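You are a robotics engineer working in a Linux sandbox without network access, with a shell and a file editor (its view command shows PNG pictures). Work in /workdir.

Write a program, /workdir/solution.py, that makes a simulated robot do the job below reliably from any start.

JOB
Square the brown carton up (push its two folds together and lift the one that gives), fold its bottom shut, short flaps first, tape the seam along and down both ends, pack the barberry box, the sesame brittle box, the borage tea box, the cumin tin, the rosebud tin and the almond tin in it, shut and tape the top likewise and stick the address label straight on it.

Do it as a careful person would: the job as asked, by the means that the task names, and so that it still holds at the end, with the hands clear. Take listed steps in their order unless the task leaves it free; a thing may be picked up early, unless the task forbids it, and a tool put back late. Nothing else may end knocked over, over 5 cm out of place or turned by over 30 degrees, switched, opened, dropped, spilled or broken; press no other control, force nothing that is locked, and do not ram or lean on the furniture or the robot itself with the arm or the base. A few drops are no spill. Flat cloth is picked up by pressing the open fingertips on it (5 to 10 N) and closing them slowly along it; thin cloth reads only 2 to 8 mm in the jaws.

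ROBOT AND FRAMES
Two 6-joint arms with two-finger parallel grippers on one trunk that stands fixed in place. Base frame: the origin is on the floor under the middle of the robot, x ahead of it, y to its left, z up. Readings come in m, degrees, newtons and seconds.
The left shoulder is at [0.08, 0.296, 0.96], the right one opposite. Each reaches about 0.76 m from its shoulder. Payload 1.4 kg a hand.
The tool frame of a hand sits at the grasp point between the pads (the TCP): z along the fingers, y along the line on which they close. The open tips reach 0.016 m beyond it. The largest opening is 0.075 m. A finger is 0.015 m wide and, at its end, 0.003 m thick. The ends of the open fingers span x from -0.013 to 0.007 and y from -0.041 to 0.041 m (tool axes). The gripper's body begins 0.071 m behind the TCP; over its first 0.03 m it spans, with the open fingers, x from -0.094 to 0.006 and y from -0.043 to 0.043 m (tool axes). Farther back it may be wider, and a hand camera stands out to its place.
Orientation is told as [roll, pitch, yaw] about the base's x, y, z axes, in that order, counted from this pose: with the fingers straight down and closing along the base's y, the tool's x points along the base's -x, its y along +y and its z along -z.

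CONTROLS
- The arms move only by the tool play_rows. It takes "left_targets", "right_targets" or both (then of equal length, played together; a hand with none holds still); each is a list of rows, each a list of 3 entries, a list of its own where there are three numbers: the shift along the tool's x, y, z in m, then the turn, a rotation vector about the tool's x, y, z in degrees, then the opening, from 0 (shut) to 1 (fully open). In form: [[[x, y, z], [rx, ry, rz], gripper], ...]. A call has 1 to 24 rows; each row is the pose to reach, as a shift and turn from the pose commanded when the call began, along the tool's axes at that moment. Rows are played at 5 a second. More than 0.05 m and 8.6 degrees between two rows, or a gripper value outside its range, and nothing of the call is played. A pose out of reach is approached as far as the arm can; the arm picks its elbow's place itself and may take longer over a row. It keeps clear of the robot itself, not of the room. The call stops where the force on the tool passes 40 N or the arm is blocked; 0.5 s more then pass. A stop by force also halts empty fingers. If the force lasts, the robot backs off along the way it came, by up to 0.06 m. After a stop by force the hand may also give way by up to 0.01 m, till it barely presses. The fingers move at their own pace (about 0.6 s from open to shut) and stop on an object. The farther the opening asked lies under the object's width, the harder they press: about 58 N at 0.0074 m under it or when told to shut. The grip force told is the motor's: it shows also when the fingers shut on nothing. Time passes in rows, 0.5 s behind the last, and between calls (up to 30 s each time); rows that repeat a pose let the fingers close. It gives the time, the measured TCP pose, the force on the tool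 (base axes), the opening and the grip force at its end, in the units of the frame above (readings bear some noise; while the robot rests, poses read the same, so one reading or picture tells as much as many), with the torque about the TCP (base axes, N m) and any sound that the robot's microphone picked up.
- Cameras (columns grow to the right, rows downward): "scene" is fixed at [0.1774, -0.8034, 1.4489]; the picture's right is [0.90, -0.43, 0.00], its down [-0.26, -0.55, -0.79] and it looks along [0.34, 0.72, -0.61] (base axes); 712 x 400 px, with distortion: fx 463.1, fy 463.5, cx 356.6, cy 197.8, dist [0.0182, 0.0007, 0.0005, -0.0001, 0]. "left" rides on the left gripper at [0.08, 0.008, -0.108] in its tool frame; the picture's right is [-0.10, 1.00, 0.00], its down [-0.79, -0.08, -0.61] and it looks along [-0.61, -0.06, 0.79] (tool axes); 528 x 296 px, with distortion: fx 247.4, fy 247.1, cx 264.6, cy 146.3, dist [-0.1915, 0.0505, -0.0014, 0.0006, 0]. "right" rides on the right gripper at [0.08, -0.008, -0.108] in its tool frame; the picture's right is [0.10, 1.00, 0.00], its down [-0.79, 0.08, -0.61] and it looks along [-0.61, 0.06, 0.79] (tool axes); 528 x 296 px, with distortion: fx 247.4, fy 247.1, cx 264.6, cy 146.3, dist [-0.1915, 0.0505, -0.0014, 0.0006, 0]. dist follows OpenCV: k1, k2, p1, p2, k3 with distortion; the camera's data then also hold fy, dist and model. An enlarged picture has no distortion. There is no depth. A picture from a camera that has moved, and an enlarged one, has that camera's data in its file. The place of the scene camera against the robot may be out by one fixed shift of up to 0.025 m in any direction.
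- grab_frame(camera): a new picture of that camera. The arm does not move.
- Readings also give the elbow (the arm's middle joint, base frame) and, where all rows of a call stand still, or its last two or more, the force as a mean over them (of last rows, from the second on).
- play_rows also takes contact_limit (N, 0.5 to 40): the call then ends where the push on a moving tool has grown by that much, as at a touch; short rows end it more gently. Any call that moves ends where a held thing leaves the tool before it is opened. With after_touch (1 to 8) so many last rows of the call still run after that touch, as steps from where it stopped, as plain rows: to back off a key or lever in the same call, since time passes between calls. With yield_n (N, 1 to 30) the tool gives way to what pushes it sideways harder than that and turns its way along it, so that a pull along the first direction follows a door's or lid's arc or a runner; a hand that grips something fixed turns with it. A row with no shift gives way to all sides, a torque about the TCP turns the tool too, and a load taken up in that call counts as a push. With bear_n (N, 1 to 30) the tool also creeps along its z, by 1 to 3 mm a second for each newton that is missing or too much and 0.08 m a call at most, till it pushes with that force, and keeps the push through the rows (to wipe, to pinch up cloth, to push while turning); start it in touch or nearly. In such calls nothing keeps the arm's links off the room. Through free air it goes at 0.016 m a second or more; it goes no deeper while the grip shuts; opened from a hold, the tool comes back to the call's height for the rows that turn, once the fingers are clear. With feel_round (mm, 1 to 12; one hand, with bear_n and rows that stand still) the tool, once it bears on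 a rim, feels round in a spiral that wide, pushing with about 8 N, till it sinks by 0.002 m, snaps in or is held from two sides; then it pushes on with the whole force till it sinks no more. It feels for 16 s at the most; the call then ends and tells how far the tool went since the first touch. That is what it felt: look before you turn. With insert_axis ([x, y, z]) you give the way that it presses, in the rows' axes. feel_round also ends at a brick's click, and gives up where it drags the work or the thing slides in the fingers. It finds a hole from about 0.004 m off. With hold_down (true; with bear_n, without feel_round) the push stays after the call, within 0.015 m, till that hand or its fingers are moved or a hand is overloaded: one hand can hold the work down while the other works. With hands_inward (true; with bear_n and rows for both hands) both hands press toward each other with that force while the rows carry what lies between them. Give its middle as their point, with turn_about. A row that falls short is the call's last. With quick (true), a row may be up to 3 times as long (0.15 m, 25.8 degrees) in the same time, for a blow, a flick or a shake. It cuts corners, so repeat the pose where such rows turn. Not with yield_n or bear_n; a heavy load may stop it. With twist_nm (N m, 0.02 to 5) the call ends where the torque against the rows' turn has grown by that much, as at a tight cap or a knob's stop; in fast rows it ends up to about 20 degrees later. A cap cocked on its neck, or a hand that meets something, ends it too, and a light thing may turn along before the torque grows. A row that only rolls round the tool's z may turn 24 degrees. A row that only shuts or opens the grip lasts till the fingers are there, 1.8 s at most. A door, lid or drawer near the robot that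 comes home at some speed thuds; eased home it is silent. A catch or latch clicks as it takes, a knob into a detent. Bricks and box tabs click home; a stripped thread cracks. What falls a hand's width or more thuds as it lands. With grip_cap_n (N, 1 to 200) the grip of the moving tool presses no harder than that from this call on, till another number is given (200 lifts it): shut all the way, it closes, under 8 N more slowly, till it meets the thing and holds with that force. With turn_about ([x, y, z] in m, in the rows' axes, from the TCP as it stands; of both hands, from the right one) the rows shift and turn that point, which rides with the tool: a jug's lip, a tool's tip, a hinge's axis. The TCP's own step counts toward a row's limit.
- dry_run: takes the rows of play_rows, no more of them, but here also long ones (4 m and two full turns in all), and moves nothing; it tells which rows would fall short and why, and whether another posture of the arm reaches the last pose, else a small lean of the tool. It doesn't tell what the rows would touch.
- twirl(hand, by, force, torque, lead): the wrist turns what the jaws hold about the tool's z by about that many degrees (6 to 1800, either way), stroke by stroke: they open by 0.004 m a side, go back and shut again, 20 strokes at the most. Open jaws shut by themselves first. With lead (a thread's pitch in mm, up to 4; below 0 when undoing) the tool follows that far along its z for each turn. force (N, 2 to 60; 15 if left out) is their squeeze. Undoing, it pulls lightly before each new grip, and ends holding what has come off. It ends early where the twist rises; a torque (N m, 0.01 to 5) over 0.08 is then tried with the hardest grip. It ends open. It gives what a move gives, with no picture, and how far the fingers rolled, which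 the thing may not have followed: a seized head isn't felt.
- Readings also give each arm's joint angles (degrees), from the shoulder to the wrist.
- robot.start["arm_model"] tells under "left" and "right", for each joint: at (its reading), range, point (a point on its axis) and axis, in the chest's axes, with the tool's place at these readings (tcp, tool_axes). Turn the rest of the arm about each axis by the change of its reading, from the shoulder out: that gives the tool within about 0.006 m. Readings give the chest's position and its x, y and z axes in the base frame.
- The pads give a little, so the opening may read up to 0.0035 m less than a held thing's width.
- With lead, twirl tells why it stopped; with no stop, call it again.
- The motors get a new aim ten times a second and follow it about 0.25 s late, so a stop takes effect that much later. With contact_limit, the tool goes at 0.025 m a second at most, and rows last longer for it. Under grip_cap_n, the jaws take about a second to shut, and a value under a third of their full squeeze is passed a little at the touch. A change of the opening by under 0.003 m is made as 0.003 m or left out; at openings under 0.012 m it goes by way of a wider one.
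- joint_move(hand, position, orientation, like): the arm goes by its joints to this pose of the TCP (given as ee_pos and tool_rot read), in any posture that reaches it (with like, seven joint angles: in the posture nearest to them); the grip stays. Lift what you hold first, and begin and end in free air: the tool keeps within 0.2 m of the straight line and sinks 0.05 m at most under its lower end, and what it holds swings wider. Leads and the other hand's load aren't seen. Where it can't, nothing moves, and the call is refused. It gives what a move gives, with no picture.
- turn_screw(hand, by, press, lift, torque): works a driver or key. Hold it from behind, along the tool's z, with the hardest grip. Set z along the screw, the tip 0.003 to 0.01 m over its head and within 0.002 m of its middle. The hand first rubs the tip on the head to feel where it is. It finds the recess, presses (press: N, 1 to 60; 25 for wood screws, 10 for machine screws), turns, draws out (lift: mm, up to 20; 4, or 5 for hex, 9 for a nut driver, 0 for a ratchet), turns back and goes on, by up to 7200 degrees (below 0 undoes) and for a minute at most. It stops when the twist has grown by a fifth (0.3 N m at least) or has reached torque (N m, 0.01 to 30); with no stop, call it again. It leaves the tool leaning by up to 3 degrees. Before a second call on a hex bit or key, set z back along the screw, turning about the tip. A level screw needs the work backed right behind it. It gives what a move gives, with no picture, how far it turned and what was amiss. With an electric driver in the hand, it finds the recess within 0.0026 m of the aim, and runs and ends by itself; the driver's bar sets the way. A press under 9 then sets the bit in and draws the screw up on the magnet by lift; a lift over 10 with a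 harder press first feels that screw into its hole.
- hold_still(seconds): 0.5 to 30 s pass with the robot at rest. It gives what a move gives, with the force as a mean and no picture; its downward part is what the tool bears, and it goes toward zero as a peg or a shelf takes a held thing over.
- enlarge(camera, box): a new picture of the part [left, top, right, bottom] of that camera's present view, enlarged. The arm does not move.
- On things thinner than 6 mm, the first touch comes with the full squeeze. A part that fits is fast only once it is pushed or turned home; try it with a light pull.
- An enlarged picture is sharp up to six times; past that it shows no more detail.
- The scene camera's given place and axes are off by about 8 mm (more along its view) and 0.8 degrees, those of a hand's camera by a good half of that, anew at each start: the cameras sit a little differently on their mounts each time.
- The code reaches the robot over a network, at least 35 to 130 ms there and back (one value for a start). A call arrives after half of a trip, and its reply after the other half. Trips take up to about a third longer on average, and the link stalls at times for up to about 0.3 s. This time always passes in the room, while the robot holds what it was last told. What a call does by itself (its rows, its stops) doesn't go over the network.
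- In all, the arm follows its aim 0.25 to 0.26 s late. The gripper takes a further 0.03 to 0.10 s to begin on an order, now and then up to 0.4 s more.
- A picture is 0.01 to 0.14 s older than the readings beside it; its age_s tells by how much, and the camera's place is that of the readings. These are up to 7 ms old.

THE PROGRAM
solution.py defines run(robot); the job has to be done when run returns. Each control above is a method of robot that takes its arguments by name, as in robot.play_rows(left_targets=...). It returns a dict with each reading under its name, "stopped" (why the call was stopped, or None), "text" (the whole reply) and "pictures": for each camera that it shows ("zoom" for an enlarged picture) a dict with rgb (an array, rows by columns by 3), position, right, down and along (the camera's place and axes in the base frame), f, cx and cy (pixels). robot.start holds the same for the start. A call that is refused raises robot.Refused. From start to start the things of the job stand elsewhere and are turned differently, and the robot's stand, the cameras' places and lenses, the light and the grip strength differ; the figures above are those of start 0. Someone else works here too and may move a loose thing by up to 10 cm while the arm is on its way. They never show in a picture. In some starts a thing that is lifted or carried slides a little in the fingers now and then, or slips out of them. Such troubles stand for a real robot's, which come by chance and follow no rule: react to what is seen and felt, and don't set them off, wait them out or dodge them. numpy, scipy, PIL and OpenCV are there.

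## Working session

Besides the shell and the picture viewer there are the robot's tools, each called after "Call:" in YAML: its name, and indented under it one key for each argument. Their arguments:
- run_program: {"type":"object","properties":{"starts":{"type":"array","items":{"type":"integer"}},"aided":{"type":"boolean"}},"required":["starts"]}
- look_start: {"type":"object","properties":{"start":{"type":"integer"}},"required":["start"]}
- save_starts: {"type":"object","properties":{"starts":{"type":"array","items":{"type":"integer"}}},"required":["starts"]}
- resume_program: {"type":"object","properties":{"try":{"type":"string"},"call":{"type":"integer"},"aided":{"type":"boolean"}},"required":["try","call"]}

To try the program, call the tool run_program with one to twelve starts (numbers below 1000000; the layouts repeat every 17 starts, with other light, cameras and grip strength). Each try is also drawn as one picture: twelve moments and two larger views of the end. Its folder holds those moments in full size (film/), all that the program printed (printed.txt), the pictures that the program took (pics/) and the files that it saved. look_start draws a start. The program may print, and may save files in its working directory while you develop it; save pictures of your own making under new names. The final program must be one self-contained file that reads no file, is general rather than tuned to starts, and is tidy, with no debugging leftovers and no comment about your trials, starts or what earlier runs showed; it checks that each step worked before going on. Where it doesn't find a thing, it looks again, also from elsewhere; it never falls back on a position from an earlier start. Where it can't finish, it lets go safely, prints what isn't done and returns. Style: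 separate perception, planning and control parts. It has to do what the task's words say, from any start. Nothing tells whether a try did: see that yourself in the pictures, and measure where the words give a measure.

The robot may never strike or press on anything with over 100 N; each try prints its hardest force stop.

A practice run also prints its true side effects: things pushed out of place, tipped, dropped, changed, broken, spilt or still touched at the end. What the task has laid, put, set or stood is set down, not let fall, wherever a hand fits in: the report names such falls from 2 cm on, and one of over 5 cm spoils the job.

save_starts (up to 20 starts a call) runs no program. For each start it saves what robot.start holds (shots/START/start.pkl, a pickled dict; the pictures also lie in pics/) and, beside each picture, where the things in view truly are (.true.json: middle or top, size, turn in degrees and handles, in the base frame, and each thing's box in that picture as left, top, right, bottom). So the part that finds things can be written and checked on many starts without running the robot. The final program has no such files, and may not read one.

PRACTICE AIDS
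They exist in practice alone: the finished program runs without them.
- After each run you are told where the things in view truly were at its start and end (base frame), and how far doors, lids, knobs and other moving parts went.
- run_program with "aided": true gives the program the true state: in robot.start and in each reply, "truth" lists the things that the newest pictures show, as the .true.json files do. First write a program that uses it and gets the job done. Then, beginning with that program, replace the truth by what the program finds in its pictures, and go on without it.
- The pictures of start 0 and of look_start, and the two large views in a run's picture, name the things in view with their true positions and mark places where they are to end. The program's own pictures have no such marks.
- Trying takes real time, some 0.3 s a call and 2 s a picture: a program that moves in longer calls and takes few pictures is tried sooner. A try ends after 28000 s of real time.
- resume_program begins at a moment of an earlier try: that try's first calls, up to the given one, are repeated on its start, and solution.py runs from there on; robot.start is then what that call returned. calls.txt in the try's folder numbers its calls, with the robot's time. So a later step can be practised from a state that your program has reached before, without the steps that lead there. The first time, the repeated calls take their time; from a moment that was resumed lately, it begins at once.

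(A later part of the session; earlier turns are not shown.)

Call:
run_program:
  starts: [204,205,206,207,208,209,210,211,212,216,219,220]
  aided: false

```text
start 204: the program ran to its end; ended at 1882 s after 1007 calls; force stops 0; side effects: none; picture: runs/096_start204/film.png
truly, at the start (base frame, m): brown carton middle [0.444, 0.068, 0.742], turned -88.0 degrees; barberry box middle [0.397, 0.281, 0.758], turned -3.0 degrees; brown carton inside top [0.399, 0.067, 0.818], turned -88.0 degrees; sesame brittle box middle [0.693, 0.408, 0.755], turned -106.0 degrees; borage tea box middle [0.676, 0.06, 0.76], turned 10.0 degrees; cumin tin middle [0.393, 0.407, 0.759], turned -2.0 degrees; rosebud tin middle [0.495, 0.242, 0.76], turned 177.0 degrees; almond tin middle [0.61, 0.235, 0.76], turned 11.0 degrees; address label middle [0.479, -0.459, 0.815], turned -127.0 degrees; brown carton back bottom flap middle [0.361, -0.085, 0.751], turned to 0.0 degrees (shut 90.0, open 0.0); brown carton front bottom flap middle [0.355, 0.065, 0.742], turned to 0.0 degrees (shut 90.0, open 0.0); brown carton right bottom flap middle [0.366, -0.12, 0.744], turned to -0.0 degrees (shut 90.0, open 0.0); brown carton left bottom flap middle [0.357, 0.1, 0.748], turned to 0.0 degrees (shut 90.0, open 0.0); brown carton back wall middle [0.45, -0.081, 0.751], turned to 178.0 degrees (shut 90.0, open 0.0); brown carton right wall middle [0.451, -0.117, 0.744], turned to 2.0 degrees (shut 90.0, open 0.0); brown carton left wall middle [0.442, 0.103, 0.748], turned to 2.0 degrees (shut 90.0, open 0.0)
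truly, at the end (base frame, m): brown carton middle [0.494, -0.005, 0.792], turned -155.0 degrees; address label middle [0.452, 0.087, 0.845], turned -65.0 degrees
truly, parts that move: brown carton back bottom flap turns from 90 (shut) to 0 (open) degrees: 0 at the start, -8.1 to 90.3 on the way, 90 at the end; brown carton front bottom flap turns from 90 (shut) to 0 (open) degrees: 0 at the start, -2.2 to 90.3 on the way, 90 at the end; brown carton right bottom flap turns from 90 (shut) to 0 (open) degrees: -0 at the start, -0.1 to 147.4 on the way, 89.7 at the end; brown carton left bottom flap turns from 90 (shut) to 0 (open) degrees: 0 at the start, -0.3 to 145.1 on the way, 89.7 at the end; brown carton back wall turns from 90 (shut) to 0 (open) degrees: 178 at the start, 68.6 to 178 on the way, 90.3 at the end; brown carton right wall turns from 90 (shut) to 0 (open) degrees: 2 at the start, 2 to 111.4 on the way, 89.7 at the end; brown carton left wall turns from 90 (shut) to 0 (open) degrees: 2 at the start, 2 to 111.4 on the way, 89.7 at the end; brown carton left top flap turns from 90 (shut) to 0 (open) degrees: 0 at the start, -1.4 to 132.2 on the way, 90 at the end
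The carton is packed, taped and labelled.

start 205: the program ran to its end; ended at 2002 s after 1069 calls; force stops 0; side effects: none; picture: runs/096_start205/film.png
truly, at the start (base frame, m): brown carton middle [0.505, 0.025, 0.742], turned -90.0 degrees; barberry box middle [0.354, 0.188, 0.758], turned 74.0 degrees; brown carton inside top [0.46, 0.025, 0.818], turned -90.0 degrees; sesame brittle box middle [0.693, 0.108, 0.755], turned 18.0 degrees; borage tea box middle [0.512, 0.234, 0.76], turned -37.0 degrees; cumin tin middle [0.666, 0.256, 0.759], turned 32.0 degrees; rosebud tin middle [0.508, 0.332, 0.76], turned -98.0 degrees; almond tin middle [0.61, 0.396, 0.76], turned 67.0 degrees; address label middle [0.56, -0.49, 0.815], turned -90.0 degrees; brown carton back bottom flap middle [0.416, -0.125, 0.751], turned to 0.0 degrees (shut 90.0, open 0.0); brown carton left bottom flap middle [0.42, 0.06, 0.748], turned to 0.0 degrees (shut 90.0, open 0.0); brown carton front bottom flap middle [0.416, 0.025, 0.742], turned to 0.0 degrees (shut 90.0, open 0.0); brown carton left wall middle [0.505, 0.06, 0.748], turned to 2.0 degrees (shut 90.0, open 0.0); brown carton back wall middle [0.505, -0.125, 0.751], turned to 178.0 degrees (shut 90.0, open 0.0); brown carton left top flap middle [0.59, 0.06, 0.748], turned to 0.0 degrees (shut 90.0, open 0.0); brown carton back top flap middle [0.594, -0.125, 0.751], turned to 0.0 degrees (shut 90.0, open 0.0)
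truly, at the end (base frame, m): brown carton middle [0.495, -0.004, 0.792], turned -154.0 degrees; address label middle [0.448, 0.088, 0.845], turned -64.0 degrees
truly, parts that move: brown carton back bottom flap turns from 90 (shut) to 0 (open) degrees: 0 at the start, -9.4 to 90.3 on the way, 90 at the end; brown carton left bottom flap turns from 90 (shut) to 0 (open) degrees: 0 at the start, -0.5 to 147.9 on the way, 89.7 at the end; brown carton front bottom flap turns from 90 (shut) to 0 (open) degrees: 0 at the start, -1.4 to 90.3 on the way, 90 at the end; brown carton left wall turns from 90 (shut) to 0 (open) degrees: 2 at the start, 2 to 110.7 on the way, 89.8 at the end; brown carton back wall turns from 90 (shut) to 0 (open) degrees: 178 at the start, 69.3 to 178 on the way, 90.2 at the end; brown carton left top flap turns from 90 (shut) to 0 (open) degrees: 0 at the start, -1.4 to 132.2 on the way, 90 at the end; brown carton back top flap turns from 90 (shut) to 0 (open) degrees: 0 at the start, -4.1 to 90.3 on the way, 90.3 at the end; brown carton front top flap turns from 90 (shut) to 0 (open) degrees: 0 at the start, -1.5 to 90.3 on the way, 90.1 at the end
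Trying to make room: a move ended early (stopped in row 5 (left hand): the held thing left the tool; the commanded pose is now the measured one).
Trying to make room: the left hand cannot reach where it is needed.
Trying to lay the tape gun down: a move ended early (stopped in row 24 (right hand): the arm was blocked; the commanded pose is now the measured one).
Trying to pack the rosebud tin: a move ended early (stopped in row 5 (left hand): the held thing left the tool; the commanded pose is now the measured one).
Trying to pack the cumin tin: a move ended early (stopped in row 5 (left hand): the held thing left the tool; the commanded pose is now the measured one).
Trying to lay the tape gun down: a move ended early (stopped in row 24 (right hand): the arm was blocked; the commanded pose is now the measured one).
The carton is packed, taped and labelled.

start 206: the program ran to its end; ended at 1789 s after 949 calls; force stops 0; side effects: none; picture: runs/096_start206/film.png
truly, at the start (base frame, m): brown carton middle [0.473, 0.071, 0.742], turned -88.0 degrees; barberry box middle [0.369, 0.34, 0.758], turned 169.0 degrees; brown carton inside top [0.428, 0.07, 0.818], turned -88.0 degrees; sesame brittle box middle [0.437, 0.236, 0.755], turned -179.0 degrees; borage tea box middle [0.654, 0.427, 0.76], turned -49.0 degrees; cumin tin middle [0.5, 0.365, 0.759], turned -20.0 degrees; rosebud tin middle [0.396, 0.436, 0.76], turned 31.0 degrees; almond tin middle [0.639, 0.215, 0.76], turned -8.0 degrees; address label middle [0.517, -0.475, 0.815], turned -52.0 degrees; brown carton back bottom flap middle [0.389, -0.082, 0.751], turned to 0.0 degrees (shut 90.0, open 0.0); brown carton front bottom flap middle [0.384, 0.068, 0.742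], turned to 0.0 degrees (shut 90.0, open 0.0); brown carton left bottom flap middle [0.386, 0.104, 0.748], turned to 0.0 degrees (shut 90.0, open 0.0); brown carton back wall middle [0.478, -0.078, 0.751], turned to 178.0 degrees (shut 90.0, open 0.0); brown carton left wall middle [0.471, 0.107, 0.748], turned to 2.0 degrees (shut 90.0, open 0.0); red tape gun middle [0.456, -0.258, 0.769], turned 8.0 degrees; brown carton left top flap middle [0.556, 0.109, 0.748], turned to 0.0 degrees (shut 90.0, open 0.0)
truly, at the end (base frame, m): brown carton middle [0.5, 0.001, 0.792], turned -148.0 degrees; address label middle [0.458, 0.076, 0.845], turned -58.0 degrees
truly, parts that move: brown carton back bottom flap turns from 90 (shut) to 0 (open) degrees: 0 at the start, -8.1 to 90.3 on the way, 90 at the end; brown carton front bottom flap turns from 90 (shut) to 0 (open) degrees: 0 at the start, -1.5 to 90.3 on the way, 90 at the end; brown carton left bottom flap turns from 90 (shut) to 0 (open) degrees: 0 at the start, -0.2 to 148.4 on the way, 89.7 at the end; brown carton back wall turns from 90 (shut) to 0 (open) degrees: 178 at the start, 68.5 to 178 on the way, 90.2 at the end; brown carton left wall turns from 90 (shut) to 0 (open) degrees: 2 at the start, 2 to 111.5 on the way, 89.8 at the end; brown carton left top flap turns from 90 (shut) to 0 (open) degrees: 0 at the start, -1.4 to 132.3 on the way, 89.9 at the end; brown carton back top flap turns from 90 (shut) to 0 (open) degrees: 0 at the start, -4.7 to 90.3 on the way, 90.3 at the end; brown carton front top flap turns from 90 (shut) to 0 (open) degrees: 0 at the start, -2.1 to 90.3 on the way, 90.2 at the end
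Trying to pack the almond tin: a move ended early (stopped in row 5 (left hand): the held thing left the tool; the commanded pose is now the measured one).
The carton is packed, taped and labelled.

start 207: the program ran to its end; ended at 1729 s after 945 calls; force stops 0; side effects: none; picture: runs/096_start207/film.png
truly, at the start (base frame, m): brown carton middle [0.387, 0.019, 0.742], turned -79.0 degrees; barberry box middle [0.517, 0.302, 0.758], turned 75.0 degrees; brown carton inside top [0.344, 0.01, 0.818], turned -79.0 degrees; sesame brittle box middle [0.624, 0.383, 0.755], turned 128.0 degrees; borage tea box middle [0.626, 0.225, 0.76], turned -11.0 degrees; cumin tin middle [0.414, 0.323, 0.759], turned -89.0 degrees; rosebud tin middle [0.397, 0.412, 0.76], turned 39.0 degrees; almond tin middle [0.562, 0.139, 0.76], turned 178.0 degrees; address label middle [0.456, -0.532, 0.815], turned -125.0 degrees; brown carton front bottom flap middle [0.3, 0.001, 0.742], turned to 0.0 degrees (shut 90.0, open 0.0); brown carton left bottom flap middle [0.297, 0.037, 0.748], turned to 0.0 degrees (shut 90.0, open 0.0); brown carton back bottom flap middle [0.33, -0.146, 0.751], turned to 0.0 degrees (shut 90.0, open 0.0); brown carton left wall middle [0.38, 0.053, 0.748], turned to 2.0 degrees (shut 90.0, open 0.0); brown carton right bottom flap middle [0.341, -0.179, 0.744], turned to -0.0 degrees (shut 90.0, open 0.0); brown carton back wall middle [0.417, -0.128, 0.751], turned to 178.0 degrees (shut 90.0, open 0.0); brown carton right wall middle [0.424, -0.163, 0.744], turned to 2.0 degrees (shut 90.0, open 0.0)
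truly, at the end (base frame, m): brown carton middle [0.494, -0.012, 0.792], turned -156.0 degrees; address label middle [0.458, 0.082, 0.845], turned -67.0 degrees
truly, parts that move: brown carton front bottom flap turns from 90 (shut) to 0 (open) degrees: 0 at the start, -2.2 to 90.3 on the way, 90 at the end; brown carton left bottom flap turns from 90 (shut) to 0 (open) degrees: 0 at the start, 0 to 147.8 on the way, 89.7 at the end; brown carton back bottom flap turns from 90 (shut) to 0 (open) degrees: 0 at the start, -8.8 to 90.3 on the way, 90 at the end; brown carton left wall turns from 90 (shut) to 0 (open) degrees: 2 at the start, 2 to 109.9 on the way, 89.8 at the end; brown carton right bottom flap turns from 90 (shut) to 0 (open) degrees: -0 at the start, -0.2 to 146.5 on the way, 89.7 at the end; brown carton back wall turns from 90 (shut) to 0 (open) degrees: 178 at the start, 70.1 to 178 on the way, 90.2 at the end; brown carton right wall turns from 90 (shut) to 0 (open) degrees: 2 at the start, 2 to 109.9 on the way, 89.8 at the end; brown carton left top flap turns from 90 (shut) to 0 (open) degrees: 0 at the start, -1.4 to 132.2 on the way, 90 at the end
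The carton is packed, taped and labelled.

start 208: the program ran to its end; ended at 1741 s after 947 calls; force stops 0; side effects: none; picture: runs/096_start208/film.png
truly, at the start (base frame, m): brown carton middle [0.376, 0.088, 0.742], turned -84.0 degrees; barberry box middle [0.3, 0.323, 0.758], turned -156.0 degrees; brown carton inside top [0.331, 0.084, 0.818], turned -84.0 degrees; sesame brittle box middle [0.568, 0.303, 0.755], turned 111.0 degrees; borage tea box middle [0.444, 0.316, 0.76], turned -10.0 degrees; cumin tin middle [0.292, 0.475, 0.759], turned -97.0 degrees; rosebud tin middle [0.445, 0.412, 0.76], turned 98.0 degrees; almond tin middle [0.435, 0.549, 0.76], turned 152.0 degrees; address label middle [0.455, -0.415, 0.815], turned -97.0 degrees; brown carton front bottom flap middle [0.287, 0.079, 0.742], turned to 0.0 degrees (shut 90.0, open 0.0); brown carton back bottom flap middle [0.302, -0.07, 0.751], turned to 0.0 degrees (shut 90.0, open 0.0); brown carton left bottom flap middle [0.288, 0.115, 0.748], turned to 0.0 degrees (shut 90.0, open 0.0); brown carton left wall middle [0.372, 0.123, 0.748], turned to 2.0 degrees (shut 90.0, open 0.0); brown carton back wall middle [0.39, -0.061, 0.751], turned to 178.0 degrees (shut 90.0, open 0.0); brown carton front top flap middle [0.464, 0.097, 0.742], turned to 0.0 degrees (shut 90.0, open 0.0); brown carton left top flap middle [0.457, 0.131, 0.748], turned to 0.0 degrees (shut 90.0, open 0.0)
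truly, at the end (base frame, m): brown carton middle [0.488, -0.011, 0.792], turned -154.0 degrees; almond tin middle [0.419, -0.003, 0.767], turned 39.0 degrees; address label middle [0.444, 0.08, 0.845], turned -64.0 degrees
truly, parts that move: brown carton front bottom flap turns from 90 (shut) to 0 (open) degrees: 0 at the start, -1.6 to 90.3 on the way, 90 at the end; brown carton back bottom flap turns from 90 (shut) to 0 (open) degrees: 0 at the start, -8.8 to 90.3 on the way, 90 at the end; brown carton left bottom flap turns from 90 (shut) to 0 (open) degrees: 0 at the start, -0.5 to 149.6 on the way, 89.7 at the end; brown carton left wall turns from 90 (shut) to 0 (open) degrees: 2 at the start, 2 to 111.3 on the way, 90 at the end; brown carton back wall turns from 90 (shut) to 0 (open) degrees: 178 at the start, 68.7 to 178 on the way, 90 at the end; brown carton front top flap turns from 90 (shut) to 0 (open) degrees: 0 at the start, -1.5 to 90.3 on the way, 90.2 at the end; brown carton left top flap turns from 90 (shut) to 0 (open) degrees: 0 at the start, -1.4 to 132.2 on the way, 90 at the end; brown carton back top flap turns from 90 (shut) to 0 (open) degrees: 0 at the start, -4 to 90.3 on the way, 90.3 at the end
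The carton is packed, taped and labelled.

start 209: the program ran to its end; ended at 1749 s after 983 calls; force stops 0; side effects: none; picture: runs/096_start209/film.png
truly, at the start (base frame, m): brown carton middle [0.435, 0.019, 0.742], turned -64.0 degrees; barberry box middle [0.387, 0.226, 0.758], turned 142.0 degrees; brown carton inside top [0.394, 0.0, 0.818], turned -64.0 degrees; sesame brittle box middle [0.701, 0.415, 0.755], turned -48.0 degrees; borage tea box middle [0.638, 0.233, 0.76], turned -117.0 degrees; cumin tin middle [0.56, 0.392, 0.759], turned 42.0 degrees; rosebud tin middle [0.434, 0.407, 0.76], turned 132.0 degrees; almond tin middle [0.498, 0.28, 0.76], turned 104.0 degrees; address label middle [0.511, -0.507, 0.815], turned -116.0 degrees; brown carton left bottom flap middle [0.343, 0.013, 0.748], turned to 0.0 degrees (shut 90.0, open 0.0); brown carton front bottom flap middle [0.355, -0.02, 0.742], turned to 0.0 degrees (shut 90.0, open 0.0); brown carton left wall middle [0.419, 0.051, 0.748], turned to 2.0 degrees (shut 90.0, open 0.0); brown carton back bottom flap middle [0.421, -0.155, 0.751], turned to 0.0 degrees (shut 90.0, open 0.0); brown carton left top flap middle [0.495, 0.088, 0.748], turned to 0.0 degrees (shut 90.0, open 0.0); brown carton right bottom flap middle [0.44, -0.184, 0.744], turned to -0.0 degrees (shut 90.0, open 0.0); brown carton back wall middle [0.5, -0.115, 0.751], turned to 178.0 degrees (shut 90.0, open 0.0)
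truly, at the end (base frame, m): brown carton middle [0.487, -0.011, 0.792], turned -155.0 degrees; address label middle [0.444, 0.081, 0.845], turned -65.0 degrees
truly, parts that move: brown carton left bottom flap turns from 90 (shut) to 0 (open) degrees: 0 at the start, -0.7 to 147.4 on the way, 89.7 at the end; brown carton front bottom flap turns from 90 (shut) to 0 (open) degrees: 0 at the start, -1.6 to 90.3 on the way, 90 at the end; brown carton left wall turns from 90 (shut) to 0 (open) degrees: 2 at the start, 2 to 110.6 on the way, 89.5 at the end; brown carton back bottom flap turns from 90 (shut) to 0 (open) degrees: 0 at the start, -9.3 to 90.3 on the way, 90 at the end; brown carton left top flap turns from 90 (shut) to 0 (open) degrees: 0 at the start, -1.5 to 132.2 on the way, 90 at the end; brown carton right bottom flap turns from 90 (shut) to 0 (open) degrees: -0 at the start, -0.6 to 148 on the way, 89.7 at the end; brown carton back wall turns from 90 (shut) to 0 (open) degrees: 178 at the start, 69.4 to 178 on the way, 90.5 at the end; brown carton front top flap turns from 90 (shut) to 0 (open) degrees: 0 at the start, -0.9 to 90.3 on the way, 90.1 at the end
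The carton is packed, taped and labelled.

start 210: the program ran to its end; ended at 1794 s after 989 calls; force stops 0; side effects: none; picture: runs/096_start210/film.png
truly, at the start (base frame, m): brown carton middle [0.505, 0.075, 0.742], turned -90.0 degrees; barberry box middle [0.369, 0.366, 0.758], turned 66.0 degrees; brown carton inside top [0.46, 0.075, 0.818], turned -90.0 degrees; sesame brittle box middle [0.515, 0.295, 0.755], turned -95.0 degrees; borage tea box middle [0.499, 0.433, 0.76], turned 177.0 degrees; cumin tin middle [0.647, 0.305, 0.759], turned -107.0 degrees; rosebud tin middle [0.677, 0.17, 0.76], turned -102.0 degrees; almond tin middle [0.714, 0.412, 0.76], turned 141.0 degrees; address label middle [0.56, -0.44, 0.815], turned -90.0 degrees; brown carton back bottom flap middle [0.416, -0.075, 0.751], turned to 0.0 degrees (shut 90.0, open 0.0); brown carton right bottom flap middle [0.42, -0.11, 0.744], turned to -0.0 degrees (shut 90.0, open 0.0); brown carton front bottom flap middle [0.416, 0.075, 0.742], turned to 0.0 degrees (shut 90.0, open 0.0); brown carton left bottom flap middle [0.42, 0.11, 0.748], turned to 0.0 degrees (shut 90.0, open 0.0); brown carton back wall middle [0.505, -0.075, 0.751], turned to 178.0 degrees (shut 90.0, open 0.0); brown carton left wall middle [0.505, 0.11, 0.748], turned to 2.0 degrees (shut 90.0, open 0.0); brown carton back top flap middle [0.594, -0.075, 0.751], turned to 0.0 degrees (shut 90.0, open 0.0)
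truly, at the end (base frame, m): brown carton middle [0.495, -0.005, 0.792], turned -154.0 degrees; address label middle [0.447, 0.086, 0.845], turned -65.0 degrees
truly, parts that move: brown carton back bottom flap turns from 90 (shut) to 0 (open) degrees: 0 at the start, -7.9 to 90.3 on the way, 90 at the end; brown carton right bottom flap turns from 90 (shut) to 0 (open) degrees: -0 at the start, -1.7 to 142.4 on the way, 89.7 at the end; brown carton front bottom flap turns from 90 (shut) to 0 (open) degrees: 0 at the start, -2.4 to 90.3 on the way, 90 at the end; brown carton left bottom flap turns from 90 (shut) to 0 (open) degrees: 0 at the start, -0.8 to 147 on the way, 89.7 at the end; brown carton back wall turns from 90 (shut) to 0 (open) degrees: 178 at the start, 69.2 to 178 on the way, 90.2 at the end; brown carton left wall turns from 90 (shut) to 0 (open) degrees: 2 at the start, 2 to 110.9 on the way, 89.8 at the end; brown carton back top flap turns from 90 (shut) to 0 (open) degrees: 0 at the start, -3.5 to 90.3 on the way, 90.3 at the end; brown carton left top flap turns from 90 (shut) to 0 (open) degrees: 0 at the start, -1.4 to 132.2 on the way, 90 at the end
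The carton is packed, taped and labelled.

start 211: the program ran to its end; ended at 1743 s after 956 calls; force stops 0; side effects: none; picture: runs/096_start211/film.png
truly, at the start (base frame, m): brown carton middle [0.398, 0.059, 0.742], turned -85.0 degrees; barberry box middle [0.356, 0.477, 0.758], turned -8.0 degrees; brown carton inside top [0.354, 0.055, 0.818], turned -85.0 degrees; sesame brittle box middle [0.415, 0.356, 0.755], turned 69.0 degrees; borage tea box middle [0.56, 0.303, 0.76], turned -118.0 degrees; cumin tin middle [0.378, 0.244, 0.759], turned -31.0 degrees; rosebud tin middle [0.31, 0.385, 0.76], turned -150.0 degrees; almond tin middle [0.579, 0.161, 0.76], turned -130.0 degrees; address label middle [0.409, -0.471, 0.815], turned -84.0 degrees; brown carton back bottom flap middle [0.322, -0.097, 0.751], turned to 0.0 degrees (shut 90.0, open 0.0); brown carton front bottom flap middle [0.31, 0.052, 0.742], turned to 0.0 degrees (shut 90.0, open 0.0); brown carton left bottom flap middle [0.311, 0.087, 0.748], turned to 0.0 degrees (shut 90.0, open 0.0); brown carton right bottom flap middle [0.328, -0.132, 0.744], turned to -0.0 degrees (shut 90.0, open 0.0); brown carton back wall middle [0.41, -0.09, 0.751], turned to 178.0 degrees (shut 90.0, open 0.0); brown carton left wall middle [0.396, 0.094, 0.748], turned to 2.0 degrees (shut 90.0, open 0.0); brown carton right wall middle [0.413, -0.126, 0.744], turned to 2.0 degrees (shut 90.0, open 0.0)
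truly, at the end (base frame, m): brown carton middle [0.497, -0.014, 0.792], turned -153.0 degrees; address label middle [0.452, 0.077, 0.845], turned -63.0 degrees; label feeder middle [0.435, -0.468, 0.777], turned -84.0 degrees
truly, parts that move: brown carton back bottom flap turns from 90 (shut) to 0 (open) degrees: 0 at the start, -8.8 to 90.3 on the way, 90 at the end; brown carton front bottom flap turns from 90 (shut) to 0 (open) degrees: 0 at the start, -2.1 to 90.3 on the way, 90 at the end; brown carton left bottom flap turns from 90 (shut) to 0 (open) degrees: 0 at the start, -0.2 to 148 on the way, 89.7 at the end; brown carton right bottom flap turns from 90 (shut) to 0 (open) degrees: -0 at the start, -0.4 to 149.4 on the way, 89.7 at the end; brown carton back wall turns from 90 (shut) to 0 (open) degrees: 178 at the start, 68 to 178 on the way, 90.5 at the end; brown carton left wall turns from 90 (shut) to 0 (open) degrees: 2 at the start, 2 to 112 on the way, 89.5 at the end; brown carton right wall turns from 90 (shut) to 0 (open) degrees: 2 at the start, 2 to 112 on the way, 89.5 at the end; brown carton left top flap turns from 90 (shut) to 0 (open) degrees: 0 at the start, -1.4 to 132.2 on the way, 90 at the end
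The carton is packed, taped and labelled.

start 212: the program ran to its end; ended at 1835 s after 975 calls; force stops 0; side effects: none; picture: runs/096_start212/film.png
truly, at the start (base frame, m): brown carton middle [0.505, 0.125, 0.742], turned -90.0 degrees; barberry box middle [0.636, 0.499, 0.758], turned 174.0 degrees; brown carton inside top [0.46, 0.125, 0.818], turned -90.0 degrees; sesame brittle box middle [0.562, 0.327, 0.755], turned 147.0 degrees; borage tea box middle [0.673, 0.249, 0.76], turned -111.0 degrees; cumin tin middle [0.375, 0.496, 0.759], turned -49.0 degrees; rosebud tin middle [0.394, 0.415, 0.76], turned -14.0 degrees; almond tin middle [0.702, 0.408, 0.76], turned -156.0 degrees; address label middle [0.56, -0.39, 0.815], turned -90.0 degrees; brown carton back bottom flap middle [0.416, -0.025, 0.751], turned to 0.0 degrees (shut 90.0, open 0.0); brown carton front bottom flap middle [0.416, 0.125, 0.742], turned to 0.0 degrees (shut 90.0, open 0.0); brown carton left bottom flap middle [0.42, 0.16, 0.748], turned to 0.0 degrees (shut 90.0, open 0.0); brown carton back wall middle [0.505, -0.025, 0.751], turned to 178.0 degrees (shut 90.0, open 0.0); brown carton right wall middle [0.505, -0.06, 0.744], turned to 2.0 degrees (shut 90.0, open 0.0); brown carton left wall middle [0.505, 0.16, 0.748], turned to 2.0 degrees (shut 90.0, open 0.0); brown carton back top flap middle [0.594, -0.025, 0.751], turned to 0.0 degrees (shut 90.0, open 0.0)
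truly, at the end (base frame, m): brown carton middle [0.491, -0.003, 0.792], turned -151.0 degrees; address label middle [0.44, 0.086, 0.845], turned -61.0 degrees
truly, parts that move: brown carton back bottom flap turns from 90 (shut) to 0 (open) degrees: 0 at the start, -7.4 to 90.3 on the way, 90 at the end; brown carton front bottom flap turns from 90 (shut) to 0 (open) degrees: 0 at the start, -2.5 to 90.3 on the way, 90 at the end; brown carton left bottom flap turns from 90 (shut) to 0 (open) degrees: 0 at the start, 0 to 149.1 on the way, 89.7 at the end; brown carton back wall turns from 90 (shut) to 0 (open) degrees: 178 at the start, 69.9 to 178 on the way, 90.5 at the end; brown carton right wall turns from 90 (shut) to 0 (open) degrees: 2 at the start, 2 to 110.1 on the way, 89.5 at the end; brown carton left wall turns from 90 (shut) to 0 (open) degrees: 2 at the start, 2 to 110.2 on the way, 89.5 at the end; brown carton back top flap turns from 90 (shut) to 0 (open) degrees: 0 at the start, -3.8 to 90.3 on the way, 90.3 at the end; brown carton left top flap turns from 90 (shut) to 0 (open) degrees: 0 at the start, -1.4 to 132.3 on the way, 90 at the end
The carton is packed, taped and labelled.

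start 216: the program ran to its end; ended at 1677 s after 954 calls; force stops 0; side effects: none; picture: runs/096_start216/film.png
truly, at the start (base frame, m): brown carton middle [0.505, 0.125, 0.742], turned -90.0 degrees; barberry box middle [0.381, 0.286, 0.758], turned -171.0 degrees; brown carton inside top [0.46, 0.125, 0.818], turned -90.0 degrees; sesame brittle box middle [0.723, 0.37, 0.755], turned 120.0 degrees; borage tea box middle [0.692, 0.161, 0.76], turned -44.0 degrees; cumin tin middle [0.59, 0.45, 0.759], turned 136.0 degrees; rosebud tin middle [0.519, 0.317, 0.76], turned 61.0 degrees; almond tin middle [0.685, 0.52, 0.76], turned 73.0 degrees; address label middle [0.56, -0.39, 0.815], turned -90.0 degrees; brown carton back bottom flap middle [0.416, -0.025, 0.751], turned to 0.0 degrees (shut 90.0, open 0.0); brown carton front bottom flap middle [0.416, 0.125, 0.742], turned to 0.0 degrees (shut 90.0, open 0.0); brown carton left bottom flap middle [0.42, 0.16, 0.748], turned to 0.0 degrees (shut 90.0, open 0.0); brown carton back wall middle [0.505, -0.025, 0.751], turned to 178.0 degrees (shut 90.0, open 0.0); brown carton left wall middle [0.505, 0.16, 0.748], turned to 2.0 degrees (shut 90.0, open 0.0); brown carton back top flap middle [0.594, -0.025, 0.751], turned to 0.0 degrees (shut 90.0, open 0.0); brown carton left top flap middle [0.59, 0.16, 0.748], turned to 0.0 degrees (shut 90.0, open 0.0)
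truly, at the end (base frame, m): brown carton middle [0.463, -0.075, 0.866], turned -26.0 degrees; barberry box middle [0.513, 0.552, 0.758], turned 147.0 degrees; brown carton inside top [0.497, -0.006, 0.911], turned -26.0 degrees; sesame brittle box middle [0.723, 0.37, 0.755], turned 120.0 degrees; borage tea box middle [0.414, 0.423, 0.76], turned -70.0 degrees; cumin tin middle [0.59, 0.45, 0.759], turned 136.0 degrees; rosebud tin middle [0.391, 0.551, 0.76], turned -169.0 degrees; almond tin middle [0.685, 0.52, 0.76], turned 73.0 degrees; address label middle [0.56, -0.39, 0.815], turned -90.0 degrees
truly, parts that move: brown carton back bottom flap turns from 90 (shut) to 0 (open) degrees: 0 at the start, -8.3 to 90.3 on the way, 53.3 at the end; brown carton front bottom flap turns from 90 (shut) to 0 (open) degrees: 0 at the start, -1 to 90.3 on the way, 53.3 at the end; brown carton left bottom flap turns from 90 (shut) to 0 (open) degrees: 0 at the start, -0.3 to 149.1 on the way, 90 at the end; brown carton back wall turns from 90 (shut) to 0 (open) degrees: 178 at the start, 70.8 to 178 on the way, 92.6 at the end; brown carton left wall turns from 90 (shut) to 0 (open) degrees: 2 at the start, 2 to 109.2 on the way, 87.4 at the end; brown carton back top flap turns from 90 (shut) to 0 (open) degrees: 0 at the start, 0 to 1.3 on the way, 1.3 at the end; brown carton left top flap turns from 90 (shut) to 0 (open) degrees: 0 at the start, -1.4 to 1.9 on the way, -1.2 at the end; brown carton front top flap turns from 90 (shut) to 0 (open) degrees: 0 at the start, -1 to 1.2 on the way, 0.1 at the end
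Trying to make room: a move ended early (stopped in row 9 (left hand): the held thing left the tool; the commanded pose is now the measured one).
Trying to shut and tape the bottom: a move ended early (stopped in row 5 (right hand): the held thing left the tool; the commanded pose is now the measured one).
Trying to shut and tape the bottom: the right hand cannot reach where it is needed.
Trying to shut and tape the bottom: the right hand cannot reach where it is needed.
Trying to shut and tape the bottom: a move ended early (stopped in row 20 (right hand): the held thing left the tool; the commanded pose is now the measured one).
Trying to shut and tape the bottom: the tape gun is not to be seen.
Trying to shut and tape the bottom: the tape gun is not to be seen.
Trying to shut and tape the bottom: the tape gun is not to be seen.
Trying to shut and tape the bottom: the tape gun is not to be seen.
Trying to put the tape gun back: the tape gun is not to be seen.
Trying to put the tape gun back: the tape gun is not to be seen.
Trying to put the tape gun back: the tape gun is not to be seen.
Trying to put the tape gun back: the tape gun is not to be seen.
Trying to put the tape gun back: the tape gun is not to be seen.
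Trying to put the tape gun back: the tape gun is not to be seen.
Trying to put the tape gun back: the tape gun is not to be seen.
Trying to put the tape gun back: the tape gun is not to be seen.
Not done: shut and tape the bottom; turn the carton over; pack the sesame brittle box; pack the almond tin; pack the barberry box; pack the borage tea box; pack the rosebud tin; pack the cumin tin; shut and tape the top; set the carton for the label; put the tape gun back; stick the label on.

start 219: the program ran to its end; ended at 1636 s after 903 calls; force stops 0; side effects: none; picture: runs/096_start219/film.png
truly, at the start (base frame, m): brown carton middle [0.47, 0.058, 0.742], turned -90.0 degrees; barberry box middle [0.267, 0.325, 0.758], turned -83.0 degrees; brown carton inside top [0.425, 0.058, 0.818], turned -90.0 degrees; sesame brittle box middle [0.442, 0.457, 0.755], turned 81.0 degrees; borage tea box middle [0.618, 0.25, 0.76], turned 4.0 degrees; cumin tin middle [0.485, 0.266, 0.759], turned 5.0 degrees; rosebud tin middle [0.328, 0.53, 0.76], turned 65.0 degrees; almond tin middle [0.352, 0.276, 0.76], turned -155.0 degrees; address label middle [0.483, -0.478, 0.815], turned -63.0 degrees; brown carton back bottom flap middle [0.38, -0.092, 0.751], turned to 0.0 degrees (shut 90.0, open 0.0); brown carton front bottom flap middle [0.381, 0.058, 0.742], turned to 0.0 degrees (shut 90.0, open 0.0); brown carton left bottom flap middle [0.385, 0.093, 0.748], turned to 0.0 degrees (shut 90.0, open 0.0); brown carton right bottom flap middle [0.384, -0.127, 0.744], turned to -0.0 degrees (shut 90.0, open 0.0); brown carton back wall middle [0.469, -0.092, 0.751], turned to 178.0 degrees (shut 90.0, open 0.0); brown carton left wall middle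 [0.47, 0.093, 0.748], turned to 2.0 degrees (shut 90.0, open 0.0); brown carton right wall middle [0.469, -0.128, 0.744], turned to 2.0 degrees (shut 90.0, open 0.0)
truly, at the end (base frame, m): brown carton middle [0.495, -0.009, 0.792], turned -154.0 degrees; address label middle [0.459, 0.073, 0.845], turned -66.0 degrees
truly, parts that move: brown carton back bottom flap turns from 90 (shut) to 0 (open) degrees: 0 at the start, -8 to 90.3 on the way, 90 at the end; brown carton front bottom flap turns from 90 (shut) to 0 (open) degrees: 0 at the start, -2.1 to 90.3 on the way, 90 at the end; brown carton left bottom flap turns from 90 (shut) to 0 (open) degrees: 0 at the start, -0.2 to 149.1 on the way, 89.7 at the end; brown carton right bottom flap turns from 90 (shut) to 0 (open) degrees: -0 at the start, -0.9 to 143.1 on the way, 89.7 at the end; brown carton back wall turns from 90 (shut) to 0 (open) degrees: 178 at the start, 71.1 to 178 on the way, 90.3 at the end; brown carton left wall turns from 90 (shut) to 0 (open) degrees: 2 at the start, 2 to 108.9 on the way, 89.7 at the end; brown carton right wall turns from 90 (shut) to 0 (open) degrees: 2 at the start, 2 to 108.9 on the way, 89.7 at the end; brown carton left top flap turns from 90 (shut) to 0 (open) degrees: 0 at the start, -1.4 to 132.3 on the way, 89.9 at the end
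The carton is packed, taped and labelled.

start 220: the program ran to its end; ended at 2639 s after 1452 calls; force stops 0; side effects: none; picture: runs/096_start220/film.png
truly, at the start (base frame, m): brown carton middle [0.48, -0.032, 0.742], turned -74.0 degrees; barberry box middle [0.711, 0.262, 0.758], turned -138.0 degrees; brown carton inside top [0.437, -0.045, 0.818], turned -74.0 degrees; sesame brittle box middle [0.488, 0.17, 0.755], turned 72.0 degrees; borage tea box middle [0.681, 0.102, 0.76], turned 79.0 degrees; cumin tin middle [0.512, 0.373, 0.759], turned -65.0 degrees; rosebud tin middle [0.588, 0.142, 0.76], turned -101.0 degrees; almond tin middle [0.476, 0.287, 0.76], turned -58.0 degrees; address label middle [0.453, -0.553, 0.815], turned -85.0 degrees; brown carton front bottom flap middle [0.394, -0.057, 0.742], turned to 0.0 degrees (shut 90.0, open 0.0); brown carton left bottom flap middle [0.388, -0.022, 0.748], turned to 0.0 degrees (shut 90.0, open 0.0); brown carton back bottom flap middle [0.435, -0.201, 0.751], turned to 0.0 degrees (shut 90.0, open 0.0); brown carton right bottom flap middle [0.449, -0.234, 0.744], turned to -0.0 degrees (shut 90.0, open 0.0); brown carton left wall middle [0.47, 0.001, 0.748], turned to 2.0 degrees (shut 90.0, open 0.0); brown carton back wall middle [0.521, -0.177, 0.751], turned to 178.0 degrees (shut 90.0, open 0.0); brown carton left top flap middle [0.552, 0.025, 0.748], turned to 0.0 degrees (shut 90.0, open 0.0)
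truly, at the end (base frame, m): brown carton middle [0.496, -0.01, 0.792], turned -154.0 degrees; address label middle [0.453, -0.553, 0.815], turned -85.0 degrees; red tape gun middle [0.381, -0.464, 0.769], turned 42.0 degrees
truly, parts that move: brown carton front bottom flap turns from 90 (shut) to 0 (open) degrees: 0 at the start, -1.4 to 90.3 on the way, 90 at the end; brown carton left bottom flap turns from 90 (shut) to 0 (open) degrees: 0 at the start, -0.2 to 145.3 on the way, 89.7 at the end; brown carton back bottom flap turns from 90 (shut) to 0 (open) degrees: 0 at the start, -8.1 to 90.3 on the way, 90 at the end; brown carton right bottom flap turns from 90 (shut) to 0 (open) degrees: -0 at the start, -0.5 to 143.6 on the way, 89.7 at the end; brown carton left wall turns from 90 (shut) to 0 (open) degrees: 2 at the start, 2 to 109.4 on the way, 89.8 at the end; brown carton back wall turns from 90 (shut) to 0 (open) degrees: 178 at the start, 70.6 to 178 on the way, 90.2 at the end; brown carton left top flap turns from 90 (shut) to 0 (open) degrees: 0 at the start, -1.4 to 132.3 on the way, 90 at the end; brown carton front top flap turns from 90 (shut) to 0 (open) degrees: 0 at the start, -0.1 to 90.3 on the way, 90.2 at the end
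Trying to shut and tape the bottom: a move ended early (stopped in row 5 (right hand): the held thing left the tool; the commanded pose is now the measured one).
Trying to pack the almond tin: a move ended early (stopped in row 10 (left hand): the arm was blocked (hand on something outside); the commanded pose is now the measured one).
Trying to shut and tape the top: a move ended early (stopped in row 5 (right hand): the held thing left the tool; the commanded pose is now the measured one).
Trying to put the tape gun back: the tape gun does not stay in place.
Trying to put the tape gun back: the tape gun does not stay in place.
Trying to put the tape gun back: the tape gun does not stay in place.
Trying to put the tape gun back: the tape gun does not stay in place.
Trying to put the tape gun back: the tape gun does not stay in place.
Trying to put the tape gun back: the tape gun does not stay in place.
Trying to put the tape gun back: the tape gun does not stay in place.
Trying to put the tape gun back: the tape gun does not stay in place.
Not done: put the tape gun back; stick the label on.
```

```bash
cd /workdir && rm -rf dev/src_ctx15a && cp -r src dev/src_ctx15a && ls runs/096_start216 runs/096_start216/film; ls runs/096_start216/pics | wc -l; wc -l runs/096_start216/calls.txt; head -5 runs/096_start216/calls.txt
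```

```text
runs/096_start216:
calls.txt
film
film.png
pics
printed.txt
solution.py

runs/096_start216/film:
00_0s.png
01_45s.png
02_86s.png
03_181s.png
04_259s.png
05_406s.png
06_563s.png
07_813s.png
08_950s.png
09_1175s.png
10_1376s.png
11_1677s.png
512
954 runs/096_start216/calls.txt
1 0.8 s joint_move
2 1.5 s joint_move
3 4.2 s play_rows
4 9.2 s play_rows
5 9.2 s grab_frame
```

View /workdir/runs/096_start216/film.png

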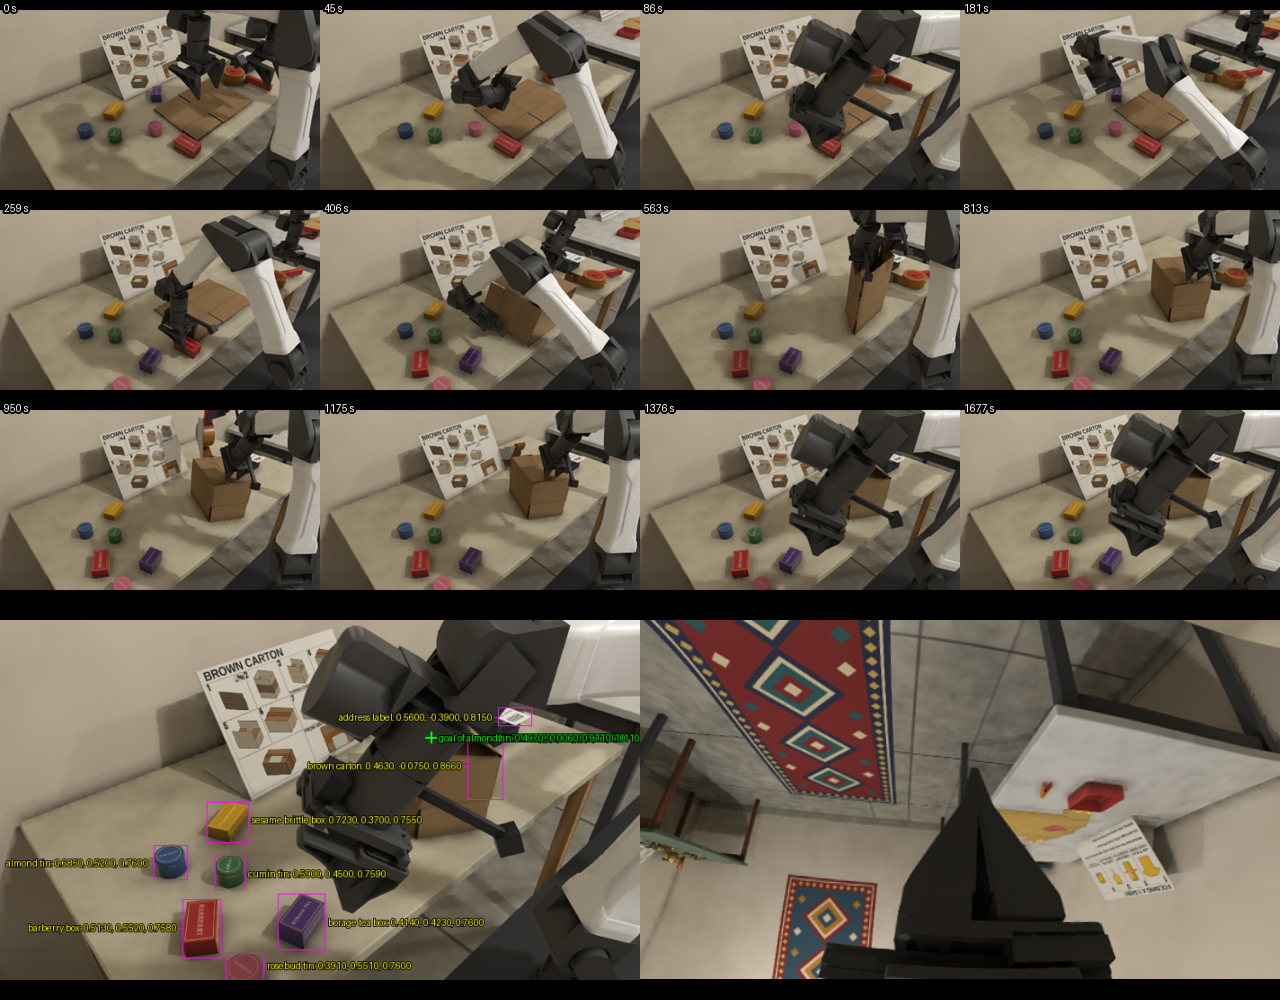

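View /workdir/runs/096_start220/film.png

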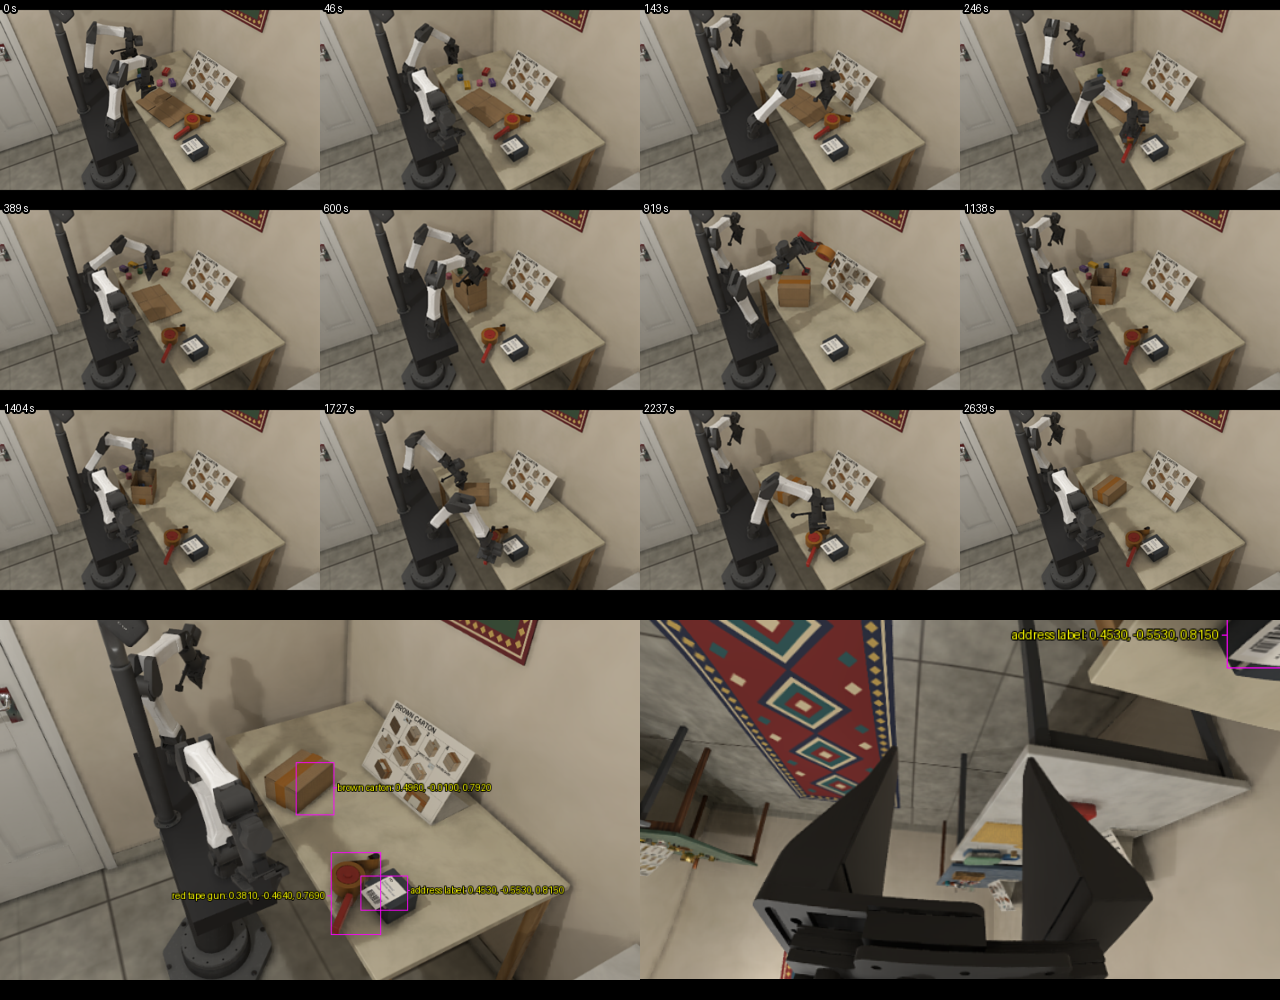

